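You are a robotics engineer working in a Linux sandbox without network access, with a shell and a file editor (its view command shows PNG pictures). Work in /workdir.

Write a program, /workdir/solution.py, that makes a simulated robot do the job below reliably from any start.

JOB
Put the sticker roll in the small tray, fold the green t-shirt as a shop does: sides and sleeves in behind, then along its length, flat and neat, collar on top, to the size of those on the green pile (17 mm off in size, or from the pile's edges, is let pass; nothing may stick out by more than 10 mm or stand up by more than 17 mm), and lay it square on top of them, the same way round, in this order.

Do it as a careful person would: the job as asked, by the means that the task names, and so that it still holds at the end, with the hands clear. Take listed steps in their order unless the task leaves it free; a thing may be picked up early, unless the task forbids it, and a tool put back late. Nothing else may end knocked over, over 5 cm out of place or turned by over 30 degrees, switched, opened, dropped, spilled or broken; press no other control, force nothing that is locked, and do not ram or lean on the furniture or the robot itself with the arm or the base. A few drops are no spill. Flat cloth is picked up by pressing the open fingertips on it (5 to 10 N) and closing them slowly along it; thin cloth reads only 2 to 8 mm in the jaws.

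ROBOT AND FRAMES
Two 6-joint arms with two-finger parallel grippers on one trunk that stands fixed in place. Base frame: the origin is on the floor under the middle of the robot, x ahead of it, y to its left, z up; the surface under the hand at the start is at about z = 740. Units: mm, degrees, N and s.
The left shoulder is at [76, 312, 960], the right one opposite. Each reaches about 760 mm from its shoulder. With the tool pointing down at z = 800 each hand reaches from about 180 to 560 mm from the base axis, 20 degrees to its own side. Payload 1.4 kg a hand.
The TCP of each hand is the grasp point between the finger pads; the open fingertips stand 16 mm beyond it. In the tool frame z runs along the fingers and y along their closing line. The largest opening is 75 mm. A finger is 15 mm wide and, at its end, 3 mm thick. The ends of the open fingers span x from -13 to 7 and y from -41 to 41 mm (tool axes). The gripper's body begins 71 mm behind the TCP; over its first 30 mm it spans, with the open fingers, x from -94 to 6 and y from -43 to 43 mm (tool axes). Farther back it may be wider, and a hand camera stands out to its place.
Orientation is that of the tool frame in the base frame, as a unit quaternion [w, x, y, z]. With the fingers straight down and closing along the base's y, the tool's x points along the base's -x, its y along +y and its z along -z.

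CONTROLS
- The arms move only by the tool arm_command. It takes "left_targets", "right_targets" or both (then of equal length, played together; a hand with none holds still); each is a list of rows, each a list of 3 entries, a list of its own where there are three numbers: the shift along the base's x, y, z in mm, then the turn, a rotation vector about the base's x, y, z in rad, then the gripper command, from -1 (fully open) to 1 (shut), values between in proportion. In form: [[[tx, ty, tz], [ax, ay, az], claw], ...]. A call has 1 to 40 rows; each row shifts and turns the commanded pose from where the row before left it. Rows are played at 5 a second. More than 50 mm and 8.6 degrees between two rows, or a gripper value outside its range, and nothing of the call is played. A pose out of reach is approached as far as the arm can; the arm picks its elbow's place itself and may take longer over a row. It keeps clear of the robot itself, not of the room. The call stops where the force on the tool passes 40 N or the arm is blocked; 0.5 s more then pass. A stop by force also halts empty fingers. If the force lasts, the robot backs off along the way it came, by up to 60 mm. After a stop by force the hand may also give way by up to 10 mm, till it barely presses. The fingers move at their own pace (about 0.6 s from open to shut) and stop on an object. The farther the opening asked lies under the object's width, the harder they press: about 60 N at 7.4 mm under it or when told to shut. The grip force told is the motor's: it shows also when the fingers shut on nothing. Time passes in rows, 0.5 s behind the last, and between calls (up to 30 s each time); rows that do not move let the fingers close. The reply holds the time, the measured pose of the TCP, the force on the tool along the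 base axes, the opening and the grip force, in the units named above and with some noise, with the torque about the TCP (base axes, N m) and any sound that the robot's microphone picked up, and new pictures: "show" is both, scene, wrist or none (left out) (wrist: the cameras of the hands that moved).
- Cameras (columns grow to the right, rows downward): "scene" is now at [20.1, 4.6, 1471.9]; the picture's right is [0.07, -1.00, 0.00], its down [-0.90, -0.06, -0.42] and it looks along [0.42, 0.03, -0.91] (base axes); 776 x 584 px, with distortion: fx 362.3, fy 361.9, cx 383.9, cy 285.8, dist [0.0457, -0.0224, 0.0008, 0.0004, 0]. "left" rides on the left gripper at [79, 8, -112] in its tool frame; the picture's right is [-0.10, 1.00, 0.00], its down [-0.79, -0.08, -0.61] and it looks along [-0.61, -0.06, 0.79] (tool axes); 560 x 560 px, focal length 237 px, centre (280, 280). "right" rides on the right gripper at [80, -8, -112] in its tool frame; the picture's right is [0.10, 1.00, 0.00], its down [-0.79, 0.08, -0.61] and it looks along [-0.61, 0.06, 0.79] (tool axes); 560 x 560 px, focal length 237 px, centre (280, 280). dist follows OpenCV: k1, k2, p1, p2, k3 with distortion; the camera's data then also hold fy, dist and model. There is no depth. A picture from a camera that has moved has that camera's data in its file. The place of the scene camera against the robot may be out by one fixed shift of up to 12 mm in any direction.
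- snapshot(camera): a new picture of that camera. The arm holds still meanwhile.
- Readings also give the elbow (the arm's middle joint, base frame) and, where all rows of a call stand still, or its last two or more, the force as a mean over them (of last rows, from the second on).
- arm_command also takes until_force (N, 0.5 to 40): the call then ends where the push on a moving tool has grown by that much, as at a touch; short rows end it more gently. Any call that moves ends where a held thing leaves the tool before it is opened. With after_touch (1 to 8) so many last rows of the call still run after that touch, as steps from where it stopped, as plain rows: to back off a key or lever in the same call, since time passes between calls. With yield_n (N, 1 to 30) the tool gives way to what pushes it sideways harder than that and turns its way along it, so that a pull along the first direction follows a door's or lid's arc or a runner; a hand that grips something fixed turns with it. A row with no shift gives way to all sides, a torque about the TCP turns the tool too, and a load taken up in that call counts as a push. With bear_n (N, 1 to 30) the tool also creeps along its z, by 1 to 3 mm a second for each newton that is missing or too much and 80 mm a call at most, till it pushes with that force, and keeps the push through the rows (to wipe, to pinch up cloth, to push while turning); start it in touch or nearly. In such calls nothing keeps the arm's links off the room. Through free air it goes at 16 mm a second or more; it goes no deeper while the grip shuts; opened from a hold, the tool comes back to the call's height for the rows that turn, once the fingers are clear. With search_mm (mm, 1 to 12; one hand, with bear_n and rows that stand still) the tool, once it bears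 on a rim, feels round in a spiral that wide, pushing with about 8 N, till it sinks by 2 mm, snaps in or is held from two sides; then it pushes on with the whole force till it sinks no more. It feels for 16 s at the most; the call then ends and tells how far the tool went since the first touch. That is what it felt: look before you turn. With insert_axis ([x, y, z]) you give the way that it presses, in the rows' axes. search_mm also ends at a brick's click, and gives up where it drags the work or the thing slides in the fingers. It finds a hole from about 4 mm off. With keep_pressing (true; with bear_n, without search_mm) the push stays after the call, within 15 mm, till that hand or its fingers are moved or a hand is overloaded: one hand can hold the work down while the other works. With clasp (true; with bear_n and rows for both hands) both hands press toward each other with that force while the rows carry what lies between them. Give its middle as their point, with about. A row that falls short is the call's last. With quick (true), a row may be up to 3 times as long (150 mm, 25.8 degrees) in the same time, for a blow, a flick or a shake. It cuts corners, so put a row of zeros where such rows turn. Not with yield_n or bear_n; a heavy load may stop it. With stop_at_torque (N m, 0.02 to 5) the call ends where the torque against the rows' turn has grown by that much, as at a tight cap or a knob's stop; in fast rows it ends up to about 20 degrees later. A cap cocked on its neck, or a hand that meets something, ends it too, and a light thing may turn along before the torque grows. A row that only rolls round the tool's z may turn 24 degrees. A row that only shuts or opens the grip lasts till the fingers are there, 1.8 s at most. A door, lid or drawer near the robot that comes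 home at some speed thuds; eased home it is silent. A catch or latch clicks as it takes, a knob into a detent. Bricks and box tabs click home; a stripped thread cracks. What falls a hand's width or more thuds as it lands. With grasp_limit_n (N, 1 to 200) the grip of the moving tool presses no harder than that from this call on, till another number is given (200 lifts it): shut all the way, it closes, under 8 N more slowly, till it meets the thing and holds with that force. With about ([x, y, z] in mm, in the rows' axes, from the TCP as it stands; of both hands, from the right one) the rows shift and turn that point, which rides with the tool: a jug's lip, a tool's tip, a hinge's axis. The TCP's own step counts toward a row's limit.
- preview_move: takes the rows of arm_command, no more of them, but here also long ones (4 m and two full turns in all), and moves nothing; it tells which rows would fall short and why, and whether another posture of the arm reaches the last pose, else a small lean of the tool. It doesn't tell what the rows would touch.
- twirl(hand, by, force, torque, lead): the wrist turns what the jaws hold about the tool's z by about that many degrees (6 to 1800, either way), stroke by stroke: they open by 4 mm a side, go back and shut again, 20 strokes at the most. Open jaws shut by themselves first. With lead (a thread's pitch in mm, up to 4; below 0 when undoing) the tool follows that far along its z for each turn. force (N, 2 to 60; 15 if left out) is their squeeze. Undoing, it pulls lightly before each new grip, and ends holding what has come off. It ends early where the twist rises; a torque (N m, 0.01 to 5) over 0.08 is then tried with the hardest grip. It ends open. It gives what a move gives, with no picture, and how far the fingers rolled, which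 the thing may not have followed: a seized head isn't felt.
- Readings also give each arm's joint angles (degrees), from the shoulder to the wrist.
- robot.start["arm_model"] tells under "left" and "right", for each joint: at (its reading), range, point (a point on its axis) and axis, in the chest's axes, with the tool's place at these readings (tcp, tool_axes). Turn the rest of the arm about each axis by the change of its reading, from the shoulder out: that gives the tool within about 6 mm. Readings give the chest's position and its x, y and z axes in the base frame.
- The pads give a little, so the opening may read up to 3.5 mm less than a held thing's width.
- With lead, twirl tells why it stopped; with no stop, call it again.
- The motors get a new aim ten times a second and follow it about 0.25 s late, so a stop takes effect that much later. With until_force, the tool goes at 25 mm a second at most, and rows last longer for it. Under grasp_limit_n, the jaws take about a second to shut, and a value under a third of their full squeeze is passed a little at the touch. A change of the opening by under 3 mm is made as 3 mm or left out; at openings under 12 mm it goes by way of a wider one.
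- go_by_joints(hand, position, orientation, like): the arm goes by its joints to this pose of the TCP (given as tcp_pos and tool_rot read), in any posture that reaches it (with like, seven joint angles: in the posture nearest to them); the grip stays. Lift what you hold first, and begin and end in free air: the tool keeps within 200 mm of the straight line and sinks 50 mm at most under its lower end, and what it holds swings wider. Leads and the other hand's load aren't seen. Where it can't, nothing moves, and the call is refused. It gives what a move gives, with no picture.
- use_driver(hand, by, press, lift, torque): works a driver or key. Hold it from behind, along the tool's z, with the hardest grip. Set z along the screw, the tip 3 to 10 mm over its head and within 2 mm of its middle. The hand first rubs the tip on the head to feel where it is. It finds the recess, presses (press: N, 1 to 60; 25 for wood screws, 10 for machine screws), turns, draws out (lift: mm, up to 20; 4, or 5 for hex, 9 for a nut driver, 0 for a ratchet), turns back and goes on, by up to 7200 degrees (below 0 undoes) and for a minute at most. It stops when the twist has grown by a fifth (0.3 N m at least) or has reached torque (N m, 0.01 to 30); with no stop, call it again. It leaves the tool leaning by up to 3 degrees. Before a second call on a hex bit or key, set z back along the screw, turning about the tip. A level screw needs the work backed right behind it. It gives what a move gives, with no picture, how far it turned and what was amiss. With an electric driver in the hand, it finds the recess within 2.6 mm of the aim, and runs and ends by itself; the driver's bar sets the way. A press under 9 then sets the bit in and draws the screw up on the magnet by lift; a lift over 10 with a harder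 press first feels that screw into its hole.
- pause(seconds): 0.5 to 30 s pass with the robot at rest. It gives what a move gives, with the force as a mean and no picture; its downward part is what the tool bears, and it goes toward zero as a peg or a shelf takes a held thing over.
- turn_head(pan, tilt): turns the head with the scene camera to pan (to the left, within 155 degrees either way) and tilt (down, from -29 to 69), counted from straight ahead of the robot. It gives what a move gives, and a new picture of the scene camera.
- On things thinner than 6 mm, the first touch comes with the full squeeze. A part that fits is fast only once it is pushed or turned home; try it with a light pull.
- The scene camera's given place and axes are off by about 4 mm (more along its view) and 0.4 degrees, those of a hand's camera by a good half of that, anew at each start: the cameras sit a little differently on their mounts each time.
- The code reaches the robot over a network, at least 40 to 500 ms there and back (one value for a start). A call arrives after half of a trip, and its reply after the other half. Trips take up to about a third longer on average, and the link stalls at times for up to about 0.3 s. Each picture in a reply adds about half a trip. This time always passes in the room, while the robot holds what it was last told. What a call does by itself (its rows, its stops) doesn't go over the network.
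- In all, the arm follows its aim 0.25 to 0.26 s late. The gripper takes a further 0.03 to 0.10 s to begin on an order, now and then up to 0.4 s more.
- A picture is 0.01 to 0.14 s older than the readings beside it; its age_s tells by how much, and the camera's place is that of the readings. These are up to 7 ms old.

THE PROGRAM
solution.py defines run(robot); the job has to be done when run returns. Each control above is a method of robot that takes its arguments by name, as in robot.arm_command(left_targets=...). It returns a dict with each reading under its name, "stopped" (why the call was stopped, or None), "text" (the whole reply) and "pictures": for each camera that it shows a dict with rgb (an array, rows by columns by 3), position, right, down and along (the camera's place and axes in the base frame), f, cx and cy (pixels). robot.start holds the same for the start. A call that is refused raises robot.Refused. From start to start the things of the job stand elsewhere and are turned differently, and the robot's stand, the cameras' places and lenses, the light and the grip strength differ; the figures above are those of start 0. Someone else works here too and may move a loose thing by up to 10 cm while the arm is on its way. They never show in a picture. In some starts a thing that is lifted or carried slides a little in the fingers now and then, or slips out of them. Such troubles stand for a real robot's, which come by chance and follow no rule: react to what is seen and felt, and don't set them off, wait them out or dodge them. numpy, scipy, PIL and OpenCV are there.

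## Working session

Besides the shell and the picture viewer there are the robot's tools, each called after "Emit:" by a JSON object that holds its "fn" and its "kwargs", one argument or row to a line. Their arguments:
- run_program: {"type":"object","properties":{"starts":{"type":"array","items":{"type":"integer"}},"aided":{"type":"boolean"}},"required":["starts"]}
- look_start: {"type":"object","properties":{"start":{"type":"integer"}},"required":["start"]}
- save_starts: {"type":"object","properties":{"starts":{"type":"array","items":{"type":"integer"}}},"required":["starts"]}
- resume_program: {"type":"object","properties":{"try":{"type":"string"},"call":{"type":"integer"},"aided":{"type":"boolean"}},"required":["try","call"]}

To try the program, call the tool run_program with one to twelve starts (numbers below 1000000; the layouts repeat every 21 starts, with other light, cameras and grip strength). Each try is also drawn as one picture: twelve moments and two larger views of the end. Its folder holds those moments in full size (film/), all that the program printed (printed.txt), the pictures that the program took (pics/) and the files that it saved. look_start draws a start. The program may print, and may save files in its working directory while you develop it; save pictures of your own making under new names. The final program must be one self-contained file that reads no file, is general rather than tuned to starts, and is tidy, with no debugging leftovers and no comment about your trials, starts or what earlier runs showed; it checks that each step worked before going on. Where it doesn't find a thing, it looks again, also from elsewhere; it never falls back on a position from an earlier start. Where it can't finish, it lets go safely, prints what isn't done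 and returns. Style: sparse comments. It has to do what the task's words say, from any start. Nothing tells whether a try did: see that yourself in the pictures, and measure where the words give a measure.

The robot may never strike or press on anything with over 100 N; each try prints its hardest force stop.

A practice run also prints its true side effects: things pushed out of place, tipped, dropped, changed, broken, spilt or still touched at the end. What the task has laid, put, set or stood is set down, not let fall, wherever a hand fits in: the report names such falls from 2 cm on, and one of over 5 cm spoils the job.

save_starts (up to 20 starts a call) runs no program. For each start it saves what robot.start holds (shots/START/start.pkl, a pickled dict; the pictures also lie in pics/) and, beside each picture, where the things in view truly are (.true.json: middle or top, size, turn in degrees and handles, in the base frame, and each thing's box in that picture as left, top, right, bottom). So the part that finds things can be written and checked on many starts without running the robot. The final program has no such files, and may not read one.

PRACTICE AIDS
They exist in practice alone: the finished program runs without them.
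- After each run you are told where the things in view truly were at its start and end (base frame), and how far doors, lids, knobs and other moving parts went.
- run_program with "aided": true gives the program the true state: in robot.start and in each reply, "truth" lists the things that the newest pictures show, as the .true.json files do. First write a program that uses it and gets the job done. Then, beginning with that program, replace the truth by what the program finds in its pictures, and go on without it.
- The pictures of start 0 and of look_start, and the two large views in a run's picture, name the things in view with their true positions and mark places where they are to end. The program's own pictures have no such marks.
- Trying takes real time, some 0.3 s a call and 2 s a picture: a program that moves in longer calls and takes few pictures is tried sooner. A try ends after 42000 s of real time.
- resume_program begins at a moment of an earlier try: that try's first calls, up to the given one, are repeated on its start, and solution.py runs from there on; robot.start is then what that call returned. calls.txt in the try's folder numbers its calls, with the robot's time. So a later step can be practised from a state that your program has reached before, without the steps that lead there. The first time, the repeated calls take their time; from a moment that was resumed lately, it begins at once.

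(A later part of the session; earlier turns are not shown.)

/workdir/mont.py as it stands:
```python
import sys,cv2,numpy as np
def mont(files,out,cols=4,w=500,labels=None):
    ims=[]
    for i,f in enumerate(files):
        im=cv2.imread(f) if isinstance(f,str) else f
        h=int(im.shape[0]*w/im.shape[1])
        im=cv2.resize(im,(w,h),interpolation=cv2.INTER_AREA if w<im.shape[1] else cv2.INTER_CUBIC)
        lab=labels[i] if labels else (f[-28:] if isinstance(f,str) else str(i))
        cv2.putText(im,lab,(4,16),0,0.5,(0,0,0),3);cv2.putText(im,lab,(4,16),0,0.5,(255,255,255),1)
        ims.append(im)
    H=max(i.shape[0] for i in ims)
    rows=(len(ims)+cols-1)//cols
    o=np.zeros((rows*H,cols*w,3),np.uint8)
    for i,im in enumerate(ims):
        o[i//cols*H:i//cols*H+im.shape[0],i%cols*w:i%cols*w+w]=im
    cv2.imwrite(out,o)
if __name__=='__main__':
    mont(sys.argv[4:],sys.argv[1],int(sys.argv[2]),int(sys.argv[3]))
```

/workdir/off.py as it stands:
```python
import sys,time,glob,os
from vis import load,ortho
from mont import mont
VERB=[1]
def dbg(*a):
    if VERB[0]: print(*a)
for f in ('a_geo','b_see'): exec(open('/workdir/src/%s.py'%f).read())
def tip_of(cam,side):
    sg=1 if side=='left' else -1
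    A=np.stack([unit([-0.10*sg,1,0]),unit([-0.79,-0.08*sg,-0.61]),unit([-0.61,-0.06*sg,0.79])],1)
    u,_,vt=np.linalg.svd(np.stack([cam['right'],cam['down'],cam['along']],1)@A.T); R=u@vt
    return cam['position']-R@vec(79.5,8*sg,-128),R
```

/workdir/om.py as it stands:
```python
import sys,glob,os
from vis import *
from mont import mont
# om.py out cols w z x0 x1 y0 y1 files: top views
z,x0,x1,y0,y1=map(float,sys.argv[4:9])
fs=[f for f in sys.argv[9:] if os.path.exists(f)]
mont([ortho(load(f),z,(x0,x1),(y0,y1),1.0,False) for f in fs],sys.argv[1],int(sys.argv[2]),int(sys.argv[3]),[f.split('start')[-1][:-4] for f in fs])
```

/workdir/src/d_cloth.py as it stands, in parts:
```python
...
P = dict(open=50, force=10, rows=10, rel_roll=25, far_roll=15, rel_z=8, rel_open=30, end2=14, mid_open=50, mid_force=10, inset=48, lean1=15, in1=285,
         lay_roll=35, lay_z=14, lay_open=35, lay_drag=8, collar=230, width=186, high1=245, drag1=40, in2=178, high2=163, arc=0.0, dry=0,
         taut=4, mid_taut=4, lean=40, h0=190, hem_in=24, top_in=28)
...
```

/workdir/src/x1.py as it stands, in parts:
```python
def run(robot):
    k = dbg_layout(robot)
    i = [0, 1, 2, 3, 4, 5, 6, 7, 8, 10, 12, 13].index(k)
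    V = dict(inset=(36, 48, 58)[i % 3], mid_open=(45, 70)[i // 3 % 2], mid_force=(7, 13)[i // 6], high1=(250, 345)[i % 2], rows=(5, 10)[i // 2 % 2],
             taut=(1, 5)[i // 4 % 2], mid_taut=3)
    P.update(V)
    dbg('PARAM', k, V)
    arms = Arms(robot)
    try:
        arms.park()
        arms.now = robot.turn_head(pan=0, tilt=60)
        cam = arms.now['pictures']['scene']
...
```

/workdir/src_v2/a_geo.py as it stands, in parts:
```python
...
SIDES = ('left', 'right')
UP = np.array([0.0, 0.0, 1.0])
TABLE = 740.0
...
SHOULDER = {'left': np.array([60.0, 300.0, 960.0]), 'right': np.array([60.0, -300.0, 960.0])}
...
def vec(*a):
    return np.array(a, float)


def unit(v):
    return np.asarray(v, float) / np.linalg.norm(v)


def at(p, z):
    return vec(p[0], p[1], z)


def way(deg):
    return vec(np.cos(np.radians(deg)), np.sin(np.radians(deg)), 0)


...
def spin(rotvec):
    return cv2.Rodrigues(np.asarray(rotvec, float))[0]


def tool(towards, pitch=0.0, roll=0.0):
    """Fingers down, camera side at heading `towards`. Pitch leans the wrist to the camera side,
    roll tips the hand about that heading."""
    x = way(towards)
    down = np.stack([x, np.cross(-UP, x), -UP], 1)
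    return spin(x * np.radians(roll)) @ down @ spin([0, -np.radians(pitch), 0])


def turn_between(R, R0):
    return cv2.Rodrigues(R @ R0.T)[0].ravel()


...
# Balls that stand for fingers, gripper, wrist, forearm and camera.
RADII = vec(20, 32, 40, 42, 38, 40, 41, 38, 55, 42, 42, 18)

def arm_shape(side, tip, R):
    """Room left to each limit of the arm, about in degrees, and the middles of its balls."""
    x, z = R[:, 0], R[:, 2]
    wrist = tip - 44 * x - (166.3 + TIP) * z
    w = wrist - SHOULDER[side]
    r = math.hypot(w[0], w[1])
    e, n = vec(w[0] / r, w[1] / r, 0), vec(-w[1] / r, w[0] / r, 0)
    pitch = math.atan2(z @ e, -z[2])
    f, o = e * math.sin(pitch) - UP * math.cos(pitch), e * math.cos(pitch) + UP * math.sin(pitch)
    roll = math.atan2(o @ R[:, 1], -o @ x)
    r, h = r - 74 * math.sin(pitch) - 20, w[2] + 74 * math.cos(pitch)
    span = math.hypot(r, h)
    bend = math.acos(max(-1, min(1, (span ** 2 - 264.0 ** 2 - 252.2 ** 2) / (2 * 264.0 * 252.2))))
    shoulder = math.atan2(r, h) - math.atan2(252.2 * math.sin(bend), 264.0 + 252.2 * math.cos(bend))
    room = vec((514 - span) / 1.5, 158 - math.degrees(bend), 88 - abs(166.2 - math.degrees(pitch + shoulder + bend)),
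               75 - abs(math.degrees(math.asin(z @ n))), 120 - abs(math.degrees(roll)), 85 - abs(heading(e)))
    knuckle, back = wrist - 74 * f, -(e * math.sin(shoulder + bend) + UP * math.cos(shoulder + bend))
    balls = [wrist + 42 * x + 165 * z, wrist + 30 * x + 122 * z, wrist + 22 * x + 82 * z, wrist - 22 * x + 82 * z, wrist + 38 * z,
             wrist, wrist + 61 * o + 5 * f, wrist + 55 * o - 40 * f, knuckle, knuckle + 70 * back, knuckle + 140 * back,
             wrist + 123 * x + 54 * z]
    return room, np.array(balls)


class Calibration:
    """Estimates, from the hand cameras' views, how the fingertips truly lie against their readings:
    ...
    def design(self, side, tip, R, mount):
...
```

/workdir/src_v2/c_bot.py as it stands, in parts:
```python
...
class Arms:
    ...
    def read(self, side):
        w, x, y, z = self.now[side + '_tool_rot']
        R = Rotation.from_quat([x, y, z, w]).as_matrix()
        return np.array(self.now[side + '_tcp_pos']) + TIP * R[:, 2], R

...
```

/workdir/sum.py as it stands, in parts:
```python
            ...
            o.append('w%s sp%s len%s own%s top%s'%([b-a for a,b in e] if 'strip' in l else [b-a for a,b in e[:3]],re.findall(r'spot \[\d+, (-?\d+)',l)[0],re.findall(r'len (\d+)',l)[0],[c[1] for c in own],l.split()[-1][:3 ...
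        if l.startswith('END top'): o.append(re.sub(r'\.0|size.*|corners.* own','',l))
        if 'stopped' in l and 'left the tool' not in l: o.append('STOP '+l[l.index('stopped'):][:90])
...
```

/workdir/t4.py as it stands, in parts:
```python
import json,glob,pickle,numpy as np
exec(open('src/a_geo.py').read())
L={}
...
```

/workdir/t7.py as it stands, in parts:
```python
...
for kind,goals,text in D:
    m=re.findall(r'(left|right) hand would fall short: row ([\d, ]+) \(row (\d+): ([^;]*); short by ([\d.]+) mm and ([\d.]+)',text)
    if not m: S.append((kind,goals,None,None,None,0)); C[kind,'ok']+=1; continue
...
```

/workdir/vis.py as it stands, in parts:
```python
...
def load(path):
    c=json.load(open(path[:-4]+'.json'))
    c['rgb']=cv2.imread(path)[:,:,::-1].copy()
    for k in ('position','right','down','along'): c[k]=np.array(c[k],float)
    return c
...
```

View /workdir/pics/m.png

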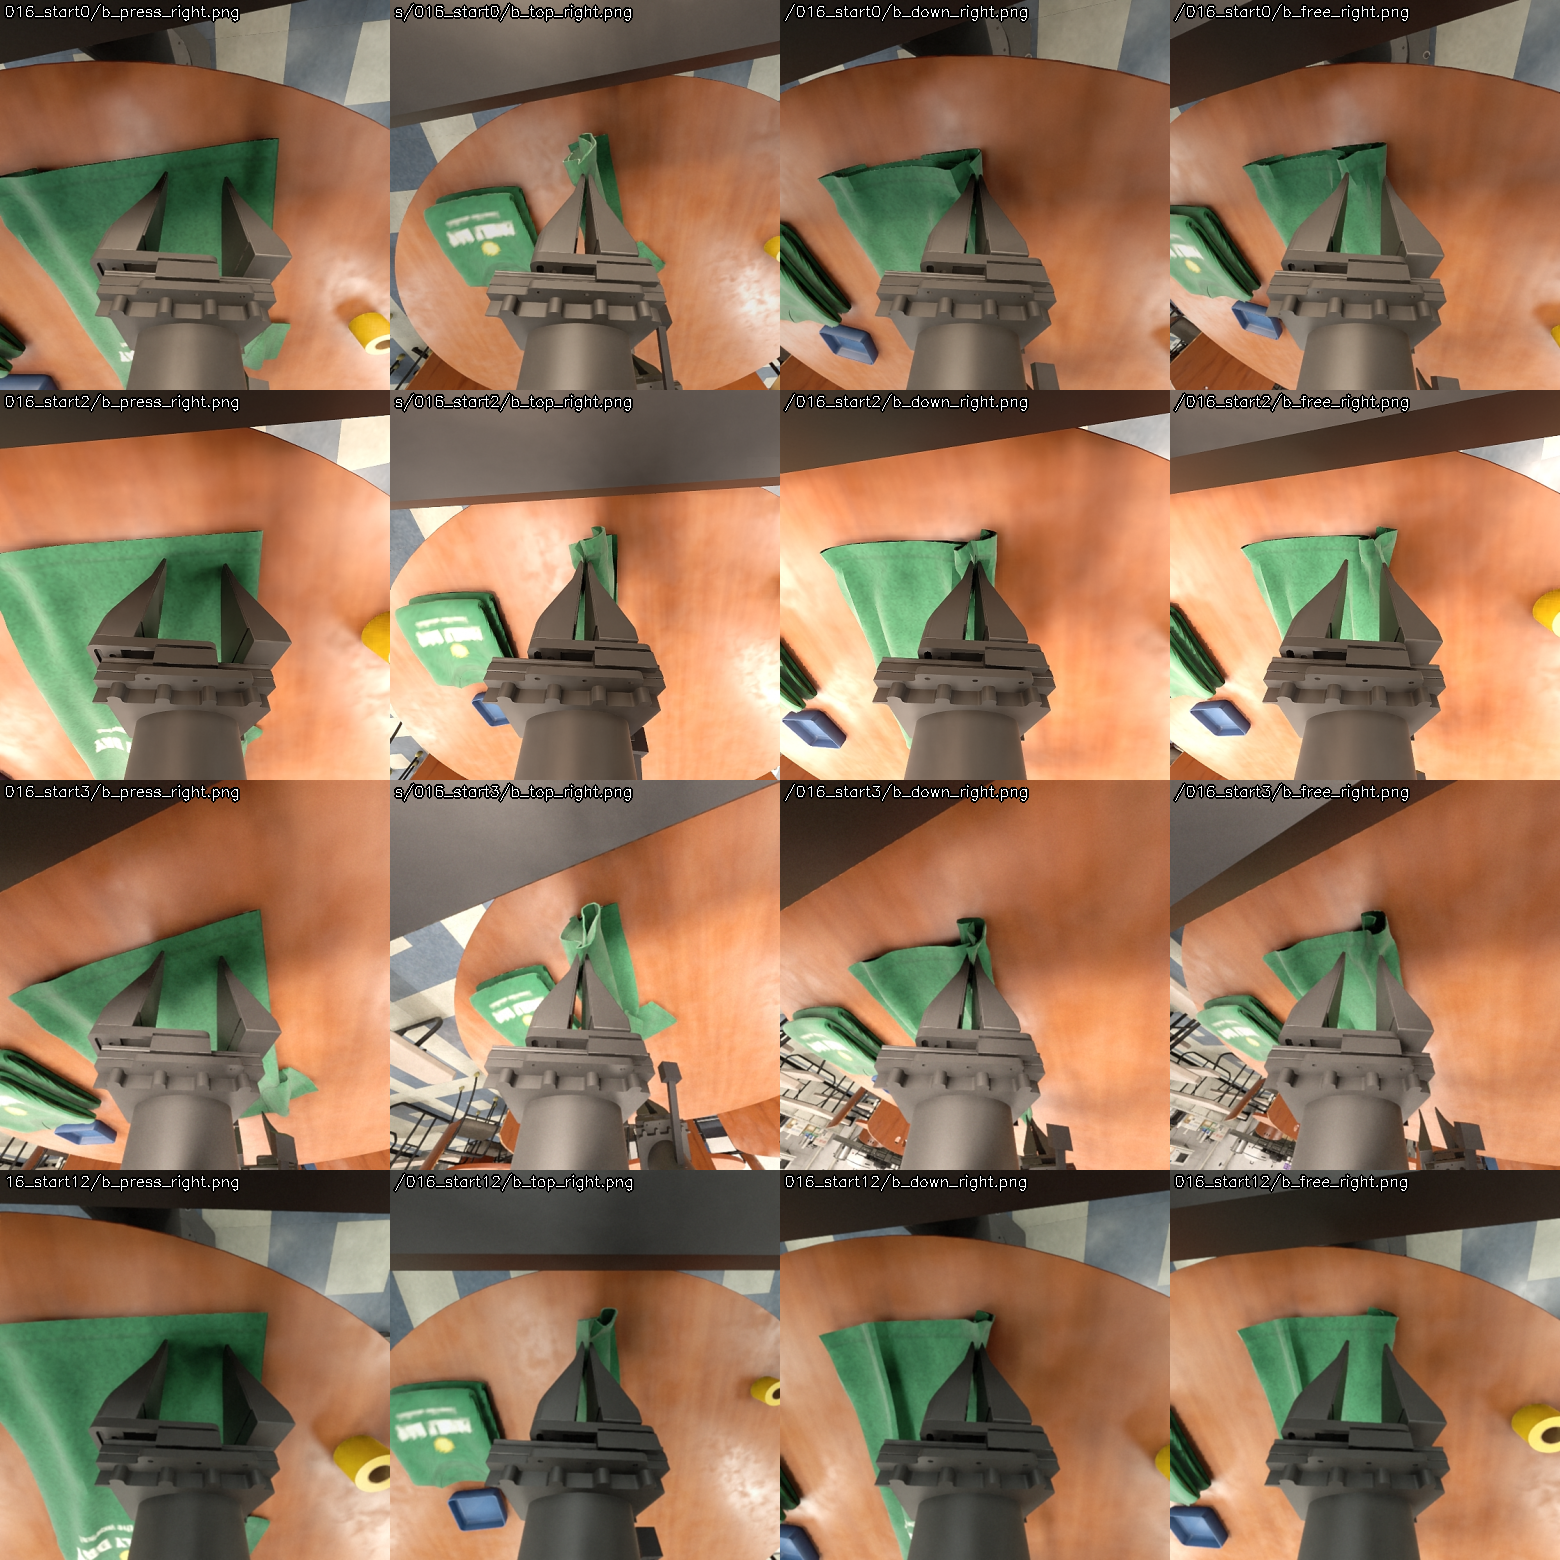

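```bash
cd /workdir && for k in 5 7 10 13; do echo == $k; sed -n '/^fold 1/,/STRIP strip/p' runs/016_start$k/log.txt | grep -v "outline\|print\|TRUTH\|^right hand\|^$" | sed -E 's/F\[[^]]*\] //g; s/ w[0-9]+ / /; s/, /,/g; s/corners.*//; s/would fall short//; s/no clear.*//' | cut -c1-210 | head -19 | tail -14; done; grep -h "preview\|out of reach" runs/016_start{1,2,4,6,8,12}/log.txt | cut -c1-170
```

```text
== 5
 t68.7 n3 R [249,105,807] w50.0 L [621,123,796] w50.0 [('r',-179,3,1),('l',-180,30,-1)]  
 t71.3 n3 R [246,104,762] w50.0 L [623,124,772] w50.0 [('r',-178,-7,0),('l',-179,27,0)]  
 t73.6 n1 R [245,103,750] w50.0 L [623,122,764] w50.0 [('r',-178,-9,-1),('l',-178,27,0)]  
 t75.8 n6 R [244,103,740] w50.0 L [625,122,743] w50.0 [('r',-178,-10,-1),('l',-178,28,0)]  
 t84.2 n7 R [244,111,737] w3.7 L [637,118,741] w4.1 [('r',-178,-11,1),('l',-178,30,-1)]  
 t85.5 n2 R [244,110,740] w3.7 L [637,119,743] w4.1 [('r',-178,-11,1),('l',-178,30,-1)]  
PINCH b [('right',[-3.0,-2.0,-3.0],3.7),('left',[6.0,-5.0,-0.0],4.1)]
 t90.1 n15 R [248,-79,890] w3.7 L [618,-44,882] w4.1 [('r',-179,-11,-1),('l',-174,44,-10)]  
 t95.3 n13 R [244,90,754] w3.7 L [632,106,752] w4.1 [('r',180,-9,-10),('l',-169,30,-16)]  
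 t97.3 n2 L [634,107,753] w30.0 R [243,89,754] w29.6 [('l',-168,30,-16),('r',180,-9,-10)]  
 t99.2 n3 L [626,107,794] w30.0 R [245,90,799] w29.6 [('l',-168,29,-19),('r',180,-8,-5)]  
 t101.7 n2 L [596,115,879] w30.0 R [246,88,875] w29.6 [('l',-167,30,-20),('r',180,-6,0)]  
 t105.9 n14 L [235,515,930] w30.0 R [233,-519,931] w29.6 [('l',-170,2,0),('r',171,1,0)]  
STRIP strip at [456,24] 1 [[-97,97],[-93,94],[-92,92],[-88,91],[-83,93]] spot [341,-10] len 433 own [[-11,66],[-7,-28],[323,69],[335,-27]] neck [412,-3] top 771.0
== 7
  preview 13 left hand : row 2 (row 2: the arm would meet the other arm; short by 8.0 mm and 1.0 degrees; 
 t62.5 n3 R [246,114,803] w49.5 L [609,118,816] w50.2 [('r',180,2,2),('l',179,28,-1)]  
  preview 8 left hand : row 1 (row 1: the arm would meet the other arm; short by 11.0 mm and 1.0 degrees; 
  preview 13 left hand : row 1 (row 1: the arm would meet the other arm; short by 11.0 mm and 1.0 degrees; 
  preview 19 left hand : row 1,2 (row 1: the arm would meet the other arm; short by 17.0 mm and 1.0 degrees; 
 t65.5 n6 R [243,112,767] w49.5 L [604,117,765] w50.2 [('r',147,-6,0),('l',166,26,1)]  
  preview 8 left hand : row 4 (row 4: the arm would meet the other arm; short by 2.0 mm and 3.0 degrees; another posture of the arm reaches the last pose)
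  preview 13 left hand : row 4 (row 4: the arm would meet the other arm; short by 2.0 mm and 3.0 degrees; another posture of the arm reaches the last pose)
 t67.8 n4 R [246,115,766] w49.5 L [604,117,753] w50.2 [('r',176,-2,1),('l',175,24,0)]  
 t69.8 n6 R [248,117,744] w49.5 L [607,115,742] w50.2 [('r',176,-2,2),('l',175,25,0)]  
 t83.1 n12 R [248,119,729] w3.7 L [624,113,741] w4.1 [('r',177,-2,2),('l',176,28,0)]  
 t84.2 n2 R [249,119,732] w3.7 L [622,113,743] w4.1 [('r',177,-2,2),('l',176,28,0)]  
PINCH b [('right',[5.0,5.0,1.0],3.7),('left',[3.0,-4.0,-1.0],4.1)]
 t88.1 n15 R [240,-69,894] w3.6 L [586,-50,877] w4.1 [('r',176,-2,0),('l',177,39,-7)]  
== 10
 t52.2 n3 R [256,100,805] w50.0 L [623,97,804] w50.0 [('r',-146,9,4),('l',173,33,-6)] stopped in row 3 (left hand): the arm was blocked (arm near the other arm); the commanded pose is now the measured one 
  preview 8 left hand : row 2 (row 2: the arm would meet the other arm; short by 8.0 mm and 2.0 degrees; another posture of the arm reaches the last pose)
 t53.7 n3 R [257,98,789] w50.0 L [627,99,790] w50.0 [('r',-145,7,2),('l',172,32,-4)] stopped in row 3 (left hand): the arm was blocked (arm near the other arm); the commanded pose is now the measured one 
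  preview 8 left hand : row 1 (row 1: the arm would meet the other arm; short by 12.0 mm and 2.0 degrees; 
  preview 13 left hand : row 1 (row 1: the arm would meet the other arm; short by 13.0 mm and 2.0 degrees; 
  preview 19 left hand : row 2 (row 2: the arm would meet the other arm; short by 5.0 mm and 1.0 degrees; 
 t56.0 n4 R [261,111,772] w50.0 L [628,94,768] w50.0 [('r',-117,14,0),('l',165,35,-1)]  
 t57.8 n6 R [262,112,749] w50.0 L [628,94,746] w50.0 [('r',-117,14,0),('l',165,35,-1)]  
 t65.5 n7 R [268,123,747] w3.5 L [644,87,737] w3.5 [('r',-116,17,0),('l',165,38,-1)]  
 t66.6 n2 R [268,122,748] w3.5 L [644,87,739] w3.5 [('r',-116,16,0),('l',165,38,-1)]  
PINCH b [('right',[6.0,7.0,6.0],3.5),('left',[2.0,-2.0,3.0],3.5)]
 t70.3 n15 R [246,-81,897] w3.2 L [599,-74,877] w3.5 [('r',-116,13,-1),('l',166,47,-4)]  
 t73.9 n13 R [253,78,751] w3.2 L [623,74,750] w3.5 [('r',-115,1,-7),('l',178,39,-16)]  
 t75.2 n2 L [626,75,752] w30.5 R [253,79,751] w30.2 [('l',178,40,-16),('r',-115,1,-7)]  
== 13
  preview 8 left hand : row 2 (row 2: the arm would meet the other arm; short by 12.0 mm and 6.0 degrees; 
  preview 13 left hand : row 2 (row 2: the arm would meet the other arm; short by 5.0 mm and 3.0 degrees; 
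 t60.1 n3 R [248,96,800] w49.7 L [622,101,802] w49.9 [('r',-146,9,1),('l',169,35,-1)]  
 t61.8 n3 R [246,90,789] w49.7 L [624,105,798] w49.9 [('r',-147,6,1),('l',170,35,0)] stopped in row 2 (left hand): the arm was blocked (arm near the other arm); the commanded pose is now the measured one 
  preview 13 left hand : row 1 (row 1: the arm would meet the other arm; short by 13.0 mm and 2.0 degrees; 
  preview 19 left hand : row 2,3 (row 2: the arm would meet the other arm; short by 4.0 mm and 1.0 degrees; 
 t65.0 n6 R [252,100,779] w49.7 L [624,100,780] w49.9 [('r',-115,9,0),('l',160,36,0)]  
  preview 8 left hand : row 2 (row 2: the arm would meet the other arm; short by 5.0 mm and 2.0 degrees; 
 t67.2 n4 R [246,103,767] w49.7 L [622,102,773] w49.9 [('r',-128,4,2),('l',162,34,0)]  ['left hand out of reach,approached as far as the arm can: row 2 (row 2: the arm would meet the other arm; short by 5.0 mm 
  preview 19 left hand : row 1 (row 1: the arm would meet the other arm; short by 9.0 mm and 3.0 degrees; 
 t68.9 n2 R [251,97,753] w49.7 L [623,103,761] w49.9 [('r',-114,5,0),('l',161,35,0)]  
 t70.9 n6 R [252,102,738] w49.7 L [630,100,754] w49.9 [('r',-114,7,0),('l',161,36,0)]  
 t75.4 n12 R [260,105,739] w17.2 L [644,95,755] w17.2 [('r',-113,8,-1),('l',161,39,0)] stopped in row 9 (right hand): the held thing left the tool; the commanded pose is now the measured one 
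 t76.6 n2 R [259,99,753] w3.0 L [634,98,762] w3.2 [('r',-113,7,-1),('l',161,37,0)]  
  preview 8 left hand would fall short: row 2 (row 2: the arm would meet the other arm; short by 18.0 mm and 1.0 degrees; no clear posture reaches the last pose from here
  preview 13 left hand would fall short: row 2 (row 2: the arm would meet the other arm; short by 18.0 mm and 1.0 degrees; no clear posture reaches the last pose from her
 t50.2 w777 n16 R [244, 105, 832] F[1, 1, 0] w49.8 L [616, 115, 833] F[-8, 2, -1] w50.2 [('r', 173, -11, 5), ('l', 179, 25, -4)]  ['left hand out of reach, approached as 
  preview 8 left hand would fall short: row 2 (row 2: the arm would meet the other arm; short by 4.0 mm and 1.0 degrees; another posture of the arm reaches the last pose)
  preview 8 left hand would fall short: row 19, 20, 22 (row 19: the arm would meet the other arm; short by 10.0 mm and 2.0 degrees; no clear posture reaches the last pose
  preview 8 left hand would fall short: row 3 (row 3: the arm would meet the other arm; short by 10.0 mm and 1.0 degrees; no clear posture reaches the last pose from here
  preview 8 left hand would fall short: row 2 (row 2: the arm would meet the other arm; short by 7.0 mm and 1.0 degrees; no clear posture reaches the last pose from here;
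  preview 8 left hand would fall short: row 1 (row 1: the arm would meet the other arm; short by 8.0 mm and 1.0 degrees; no clear posture reaches the last pose from here;
 t64.0 w974 n1 R [247, 112, 764] F[-4, -4, 0] w49.9 L [618, 112, 768] F[-6, 3, 0] w49.6 [('r', 167, -5, 0), ('l', 174, 28, -1)]  ['left hand out of reach, approached as f
  preview 8 left hand would fall short: row 19, 20, 22 (row 19: the arm would meet the other arm; short by 13.0 mm and 1.0 degrees; no clear posture reaches the last pose
  preview 8 left hand would fall short: row 16 (row 16: the arm would meet the other arm; short by 24.0 mm and 2.0 degrees; another posture of the arm reaches the last po
  preview 8 left hand would fall short: row 18, 19 (row 18: the arm would meet the other arm; short by 5.0 mm and 1.0 degrees; no clear posture reaches the last pose from
  preview 8 left hand would fall short: row 16 (row 16: the arm would meet the other arm; short by 3.0 mm and 0.0 degrees; another posture of the arm reaches the last pos
```

```bash
cd /workdir && python3 - <<'E'
p='src/a_geo.py'; s=open(p).read()
s=s.replace("RADII = vec(20, 32, 40, 42, 38, 40, 41, 38, 55, 42, 42, 18)","RADII = vec(20, 32, 40, 42, 38, 40, 41, 38, 55, 42, 42, 42, 42, 18)")
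s=s.replace("knuckle + 70 * back, knuckle + 140 * back,","*(knuckle + d * back for d in (60, 120, 180, 240)),")
open(p,'w').write(s)
E
cat > t21.py <<'E'
from off import *
import pickle
L=pickle.load(open('layouts.pkl','rb'))
def room(side,tip,R):
    r,c=arm_shape(side,tip,R)
    deck = np.hypot(np.maximum(c[:, 0] - 168, 0), np.maximum(c[:, 2] - 862, 0)) - RADII
    above=(c[:,2]-RADII-TABLE)[2:]
    return min(r.min(),deck.min()/1.5,(above.min()-10)/2),c
def best(side,tip,H,roll=0,ps=range(-25,50,5)):
    return max((round(room(side,tip,tool(H+180,p,roll))[0]),p) for p in ps)
def pair(tr,tl,H,cams):
    o=[]
    for pl in (25,30,35):
      b,cb=room('left',tl,tool(H+180,pl))
      for h,pr in cams:
        a,ca=room('right',tr,tool(H+h,pr))
        g=(np.linalg.norm(ca[:,None]-cb,axis=2)-RADII[:,None]-RADII).min()/1.5-2
        o.append((round(min(a,b,g)),h,pr,pl,round(g)))
    return max(o)
print(pair(vec(246,105,743),vec(618,112,743),0,[(180,-10)]),pair(vec(242,100,743),vec(618,100,743),0,[(170,-13)]))
for name,cams in (('out',[(h,p) for h in (180,170) for p in (-20,-15,-10,-5)]),('in',[(h,p) for h in (0,-10) for p in (0,5,10,15,20)])):
    res=[]
    for H in (0,4,8,12):
      for xh in range(215,270,12):
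        for yh in range(-40,21,10):
            u,v=way(H),way(H+90); o=vec(xh,yh,745); P=lambda s,t:o+u*s+v*t
            if P(0,120)[0]<208: continue
            top=(790-np.linalg.norm((P(400,-75+280)-SHOULDER['right'])[:2]))/2
            a=[best('left',P(24,-75),H,-5,(-20,-15,-10,0)),best('right',P(400,-75),H,-15,(20,30,40)),pair(P(24,95),P(400,95),H,cams),(round(top),0)]
            res.append((min(x[0] for x in a),H,xh,yh,a))
    res.sort(reverse=True)
    print(name); [print('  ',r) for r in res[:6]]
E
python3 t21.py
```

```text
(3, 180, -10, 35, 3) (8, 170, -13, 35, 8)
out
   (12, 4, 227, -10, [(16, -15), (12, 30), (12, 170, -15, 30, 12), (15, 0)])
   (12, 4, 227, -20, [(16, -15), (14, 30), (12, 170, -15, 30, 12), (19, 0)])
   (12, 4, 227, -30, [(15, -10), (16, 30), (12, 170, -15, 35, 12), (22, 0)])
   (12, 4, 227, -40, [(12, -10), (18, 30), (12, 170, -15, 35, 12), (25, 0)])
   (11, 12, 251, -40, [(19, 0), (11, 40), (16, 170, -15, 35, 19), (12, 0)])
   (11, 12, 239, -30, [(18, -10), (11, 40), (16, 180, -15, 30, 18), (13, 0)])
in
   (10, 0, 239, 0, [(18, -10), (12, 30), (10, -10, 15, 35, 10), (11, 0)])
   (9, 0, 239, -10, [(18, -10), (14, 30), (9, -10, 15, 35, 9), (14, 0)])
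   (9, 0, 227, 20, [(16, -15), (15, 30), (9, -10, 20, 35, 11), (9, 0)])
   (9, 0, 227, 10, [(16, -15), (18, 30), (9, -10, 20, 35, 12), (12, 0)])
   (9, 0, 227, 0, [(16, -15), (20, 30), (9, -10, 20, 35, 13), (15, 0)])
   (9, 0, 227, -10, [(16, -15), (22, 30), (9, -10, 20, 35, 14), (19, 0)])
```

```bash
cd /workdir && cat > t22.py <<'E'
from off import *
import re,ast
rows=[]
for d in sorted(glob.glob('runs/016_*')):
    T=[l for l in open(d+'/log.txt').read().split('\n') if l.startswith((' t','PINCH','PARAM'))]
    V=ast.literal_eval(T[0][T[0].index('{'):])
    for i,l in enumerate(T):
        if l.startswith('PINCH'):
            for S,side in (('L','left'),('R','right')):
                g=lambda l: np.array(ast.literal_eval(re.search(S+r' (\[.*?\])',l).group(1)),float)
                F=lambda l: ast.literal_eval(re.search(S+r' \[.*?\] F(\[.*?\])',l).group(1))[2]
                o=lambda l: ast.literal_eval(re.search(r"\('%s'.*?\)"%side[0],l).group(0))
                ab,pr,cl=g(T[i-4]),g(T[i-3]),g(T[i-2])
                e=unit(at(ab-SHOULDER[side],0)); n=np.cross(UP,e)
                rows.append((l[6],S,V['mid_force'] if l[6]=='c' else 10,np.linalg.norm((ab-SHOULDER[side])[:2]),(pr-ab)@e,(cl-ab)@e,(cl-ab)@n,pr[2],cl[2],F(T[i-3]),F(T[i-2]),o(T[i-2])[2]-o(T[i-4])[2],o(T[i-2])[3]))
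for key in sorted({r[:3] for r in rows}):
    A=np.array([r[3:] for r in rows if r[:3]==key])
    print(key,'r,press,close_rad,close_tan,zp,zc,Fp,Fc,dlean,tilt',A.mean(0).round(1).tolist(),A.std(0).round(1).tolist()[1:])
E
python3 t22.py
```

```text
('a', 'L', 10) r,press,close_rad,close_tan,zp,zc,Fp,Fc,dlean,tilt [266.4, 1.8, 1.9, 3.8, 743.5, 742.8, 7.8, 11.7, -1.6, 1.0] [1.4, 1.9, 1.5, 2.7, 3.3, 2.3, 0.6, 0.8, 0.6]
('a', 'R', 10) r,press,close_rad,close_tan,zp,zc,Fp,Fc,dlean,tilt [340.9, 2.2, 6.2, 1.3, 742.2, 741.3, 6.3, 11.8, -1.1, 1.3] [2.1, 3.4, 1.0, 2.9, 3.1, 1.4, 0.7, 0.5, 0.5]
('b', 'L', 10) r,press,close_rad,close_tan,zp,zc,Fp,Fc,dlean,tilt [587.9, 4.0, 19.6, -0.1, 744.3, 740.2, 2.2, 10.6, 4.2, -0.7] [2.4, 4.5, 1.1, 4.2, 5.5, 1.2, 2.7, 1.0, 0.5]
('b', 'R', 10) r,press,close_rad,close_tan,zp,zc,Fp,Fc,dlean,tilt [448.9, 2.3, 9.4, 0.9, 740.2, 736.6, 2.5, 10.3, -0.4, 1.6] [1.8, 3.0, 2.4, 3.7, 4.4, 1.4, 3.2, 1.8, 1.1]
('c', 'L', 7) r,press,close_rad,close_tan,zp,zc,Fp,Fc,dlean,tilt [441.6, 1.7, 12.1, -3.4, 745.3, 742.7, 3.3, 8.8, 2.8, 2.0] [1.8, 2.6, 1.1, 1.1, 1.6, 1.2, 0.4, 0.7, 0.6]
('c', 'L', 13) r,press,close_rad,close_tan,zp,zc,Fp,Fc,dlean,tilt [441.3, 5.5, 24.8, -8.8, 743.3, 741.0, 7.5, 14.5, 6.7, 3.0] [1.5, 2.6, 2.7, 3.3, 3.4, 1.4, 0.5, 0.5, 0.6]
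('c', 'R', 7) r,press,close_rad,close_tan,zp,zc,Fp,Fc,dlean,tilt [454.4, 2.1, 12.4, 3.3, 744.5, 742.8, 3.3, 8.8, 2.8, -1.7] [0.8, 2.4, 2.1, 2.1, 1.3, 0.7, 1.1, 0.7, 0.7]
('c', 'R', 13) r,press,close_rad,close_tan,zp,zc,Fp,Fc,dlean,tilt [451.9, 7.0, 24.7, 5.7, 743.5, 741.7, 6.8, 14.0, 5.2, -3.2] [2.8, 8.1, 3.5, 2.9, 3.2, 1.6, 1.0, 2.0, 1.5]
```

```bash
cd /workdir && cat > t23.py <<'E'
from off import *
import re,ast
def jac(side,tip,R):
    return np.degrees(Calibration().design(side,tip,R,False)[:,12*SIDES.index(side):][:,:6])
D=[]
for d in sorted(glob.glob('runs/016_*')):
    T=[l for l in open(d+'/log.txt').read().split('\n') if l.startswith((' t','PINCH','PARAM'))]
    for i,l in enumerate(T):
        if l.startswith('PINCH') and 'stopped' not in T[i-2]:
            for S,side in (('L','left'),('R','right')):
                g=lambda l: np.array(ast.literal_eval(re.search(S+r' (\[.*?\])',l).group(1)),float)
                F=lambda l: np.array(ast.literal_eval(re.search(S+r' \[.*?\] F(\[.*?\])',l).group(1)),float)
                def o(l):
                    _,h,p,t=ast.literal_eval(re.search(r"\('%s'.*?\)"%side[0],l).group(0))
                    R=tool(h,p); R2=R@spin([np.radians(1),0,0]); k=np.degrees(np.arcsin(R2[2,1]))
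                    return R@spin([np.radians(t/k),0,0])
                D.append((l[6]+S+str(int(F(T[i-2])[2]>13)),jac(side,g(T[i-3]),o(T[i-3])),F(T[i-2]),np.r_[g(T[i-2])-g(T[i-4]),np.degrees(turn_between(o(T[i-2]),o(T[i-4])))],g(T[i-1])[2]-g(T[i-2])[2]))
def pred(x,J,F):
    tau=J[:3].T@F/1000
    c=x[[0,0,0,1,1,1]]; f=np.abs(x[[2,2,2,3,3,3]])
    d=J@(c*np.sign(tau)*np.maximum(np.abs(tau)-f,0)); return np.r_[d[:3],np.degrees(d[3:])]
for mode in ('z','xyz','z nofr'):
    M=vec(1,1,1) if mode=='xyz' else UP
    X=lambda x: x*vec(1,1,0,0) if 'nofr' in mode else x
    def res(x): return np.concatenate([np.r_[(pred(X(x),J,F*M)-d)*vec(1,1,0,3,3,3),(pred(X(x),J,F*M)[2]-(30-up))*(k[:2]=='aL')] for k,J,F,d,up in D])
    r=least_squares(res,[0.012,0.08,0.1,0.05],loss='soft_l1',f_scale=3); print(mode,r.x,r.fun.std())
    for key in sorted({d[0] for d in D}):
        print(' ',key,np.mean([d for k,J,F,d,u in D if k==key],0).round(1),np.mean([pred(X(r.x),J,F*M) for k,J,F,d,u in D if k==key],0).round(1),np.mean([F for k,J,F,d,u in D if k==key],0).round(1))
E
python3 t23.py
```

```text
z [4.46894226e-03 6.79019686e-02 2.03705212e-07 2.81589711e-01] 3.031580735745154
  aL0 [  2.6   3.2 -17.1   1.7  -0.7  -0.1] [ 2.7  5.3  7.   1.8 -0.7 -0.2] [-0.9 -1.6 11.7]
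  aR0 [  4.7   4.2 -18.6   1.2  -0.7   0.2] [ 6.9  3.8  7.2  0.7 -1.3  0. ] [-1.9 -1.  11.8]
  bL0 [ 18.3  -6.4 -20.5  -1.2  -4.1   0. ] [21.  -7.6 25.8 -1.8 -4.9  0. ] [-6.7  2.3 11.4]
  bR0 [  2.5   9.  -23.1   2.3   0.4   0.1] [-0.3  8.6 13.6  2.1  0.6 -0.1] [ 0.  -2.5 11.3]
  cL0 [  8.2  -9.5 -16.8  -2.8  -1.9  -0.9] [ 8.1 -8.3 12.3 -2.3 -1.7 -0.5] [-2.3  2.5  8.8]
  cL1 [ 15.7 -21.2 -19.2  -6.9  -2.8  -1.2] [ 13.9 -17.   22.6  -5.   -3.   -1.2] [-3.2  3.3 14.5]
  cR0 [  9.1  11.3 -15.6   3.2  -1.7   0.3] [ 9.2  9.6 13.8  2.6 -2.   0.6] [-2.7 -1.7  9.3]
  cR1 [ 16.6  19.2 -17.2   5.2  -3.2   0.9] [18.2 18.7 25.   5.  -4.2  1.3] [-3.8 -3.2 14.4]
xyz [ 1.64296875e-02  4.70390005e-02  5.22981867e-01 -2.49673083e-08] 4.017845501811028
  aL0 [  2.6   3.2 -17.1   1.7  -0.7  -0.1] [ 6.7  0.4 13.   0.6 -1.5 -0. ] [-0.9 -1.6 11.7]
  aR0 [  4.7   4.2 -18.6   1.2  -0.7   0.2] [ 6.6  4.1 17.   0.9 -1.4  0.2] [-1.9 -1.  11.8]
  bL0 [ 18.3  -6.4 -20.5  -1.2  -4.1   0. ] [10.9 -3.  43.6 -0.7 -2.8 -0. ] [-6.7  2.3 11.4]
  bR0 [  2.5   9.  -23.1   2.3   0.4   0.1] [ 3.5 11.1 33.1  2.8 -0.4  0.1] [ 0.  -2.5 11.3]
  cL0 [  8.2  -9.5 -16.8  -2.8  -1.9  -0.9] [ 5.5 -6.9 19.6 -2.1 -1.2 -0.3] [-2.3  2.5  8.8]
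  cL1 [ 15.7 -21.2 -19.2  -6.9  -2.8  -1.2] [ 17.1 -15.3  40.3  -4.4  -3.5  -0.6] [-3.2  3.3 14.5]
  cR0 [  9.1  11.3 -15.6   3.2  -1.7   0.3] [ 6.8  9.8 23.8  2.8 -1.4  0.5] [-2.7 -1.7  9.3]
  cR1 [ 16.6  19.2 -17.2   5.2  -3.2   0.9] [17.2 17.2 41.8  4.8 -3.7  0.9] [-3.8 -3.2 14.4]
z nofr [0.00469455 0.04202087 0.1        0.05      ] 3.0899853941686146
  aL0 [  2.6   3.2 -17.1   1.7  -0.7  -0.1] [ 2.1  5.4  7.3  1.8 -0.5 -0.2] [-0.9 -1.6 11.7]
  aR0 [  4.7   4.2 -18.6   1.2  -0.7   0.2] [ 7.1  4.3  7.7  0.9 -1.4 -0. ] [-1.9 -1.  11.8]
  bL0 [ 18.3  -6.4 -20.5  -1.2  -4.1   0. ] [20.6 -6.7 26.5 -1.5 -4.8  0.1] [-6.7  2.3 11.4]
  bR0 [  2.5   9.  -23.1   2.3   0.4   0.1] [-0.8  8.1 14.3  2.   0.7 -0.1] [ 0.  -2.5 11.3]
  cL0 [  8.2  -9.5 -16.8  -2.8  -1.9  -0.9] [ 9.5 -9.2 13.1 -2.5 -2.  -0.6] [-2.3  2.5  8.8]
  cL1 [ 15.7 -21.2 -19.2  -6.9  -2.8  -1.2] [ 14.9 -15.3  22.2  -4.3  -3.2  -1. ] [-3.2  3.3 14.5]
  cR0 [  9.1  11.3 -15.6   3.2  -1.7   0.3] [10.2 10.3 14.6  2.8 -2.2  0.6] [-2.7 -1.7  9.3]
  cR1 [ 16.6  19.2 -17.2   5.2  -3.2   0.9] [17.4 16.8 24.3  4.5 -3.9  1.1] [-3.8 -3.2 14.4]
```

```bash
cd /workdir && grep -h "END top" runs/016_start{0,1,2,3,4,5,6,7,8,10,12,13}/log.txt | sed 's/own.*neck/neck/; s/size.*//' ; cat shots/13/pics/000_scene.true.json 2>/dev/null | python3 -c "
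import json,sys
for t in json.load(sys.stdin): print(t)" ; python3 om.py pics/m.png 4 390 778 230 600 -520 -130 runs/016_start{0,8,13,4}/map0.png
```

```text
END top 816.0 corners [[-110, -83], [93, -113], [78, 109], [-114, 81]] neck [111, -6] centre [-7, 2] 
END top 823.0 corners [[-125, -81], [80, -131], [86, 82], [-110, 91]] neck [101, -24] centre [-16, -9] 
END top 828.0 corners [[64, -123], [82, 118], [-93, 81], [-127, -73]] neck [93, -43] centre [-10, -1] 
END top 819.0 corners [[83, -118], [100, 82], [-111, 94], [-119, -80]] neck [108, -3] centre [-14, 5] 
END top 823.0 corners [[-137, -82], [69, -130], [84, 93], [-94, 103]] neck [100, -26] centre [-16, -3] 
END top 820.0 corners [[89, -120], [89, 113], [-100, 91], [-115, -83]] neck [113, -35] centre [-5, -7] 
END top 823.0 corners [[-109, -79], [73, -125], [93, 103], [-99, 88]] neck [98, -27] centre [-7, -6] 
END top 818.0 corners [[-116, -92], [89, -110], [78, 114], [-97, 96]] neck [112, -24] centre [-8, 2] 
END top 825.0 corners [[86, -110], [76, 97], [-103, 91], [-121, -81]] neck [100, -11] centre [-13, 4] 
END top 822.0 corners [[90, -121], [90, 103], [-107, 90], [-111, -92]] neck [109, -8] centre [-11, -3] 
END top 826.0 corners [[98, -119], [107, 78], [-84, 74], [-105, -77]] neck [114, -30] centre [-1, -10] 
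END top 823.0 corners [[75, -130], [94, 95], [-97, 88], [-134, -80]] neck [105, -31] centre [-13, -14] 
time_s
things
```

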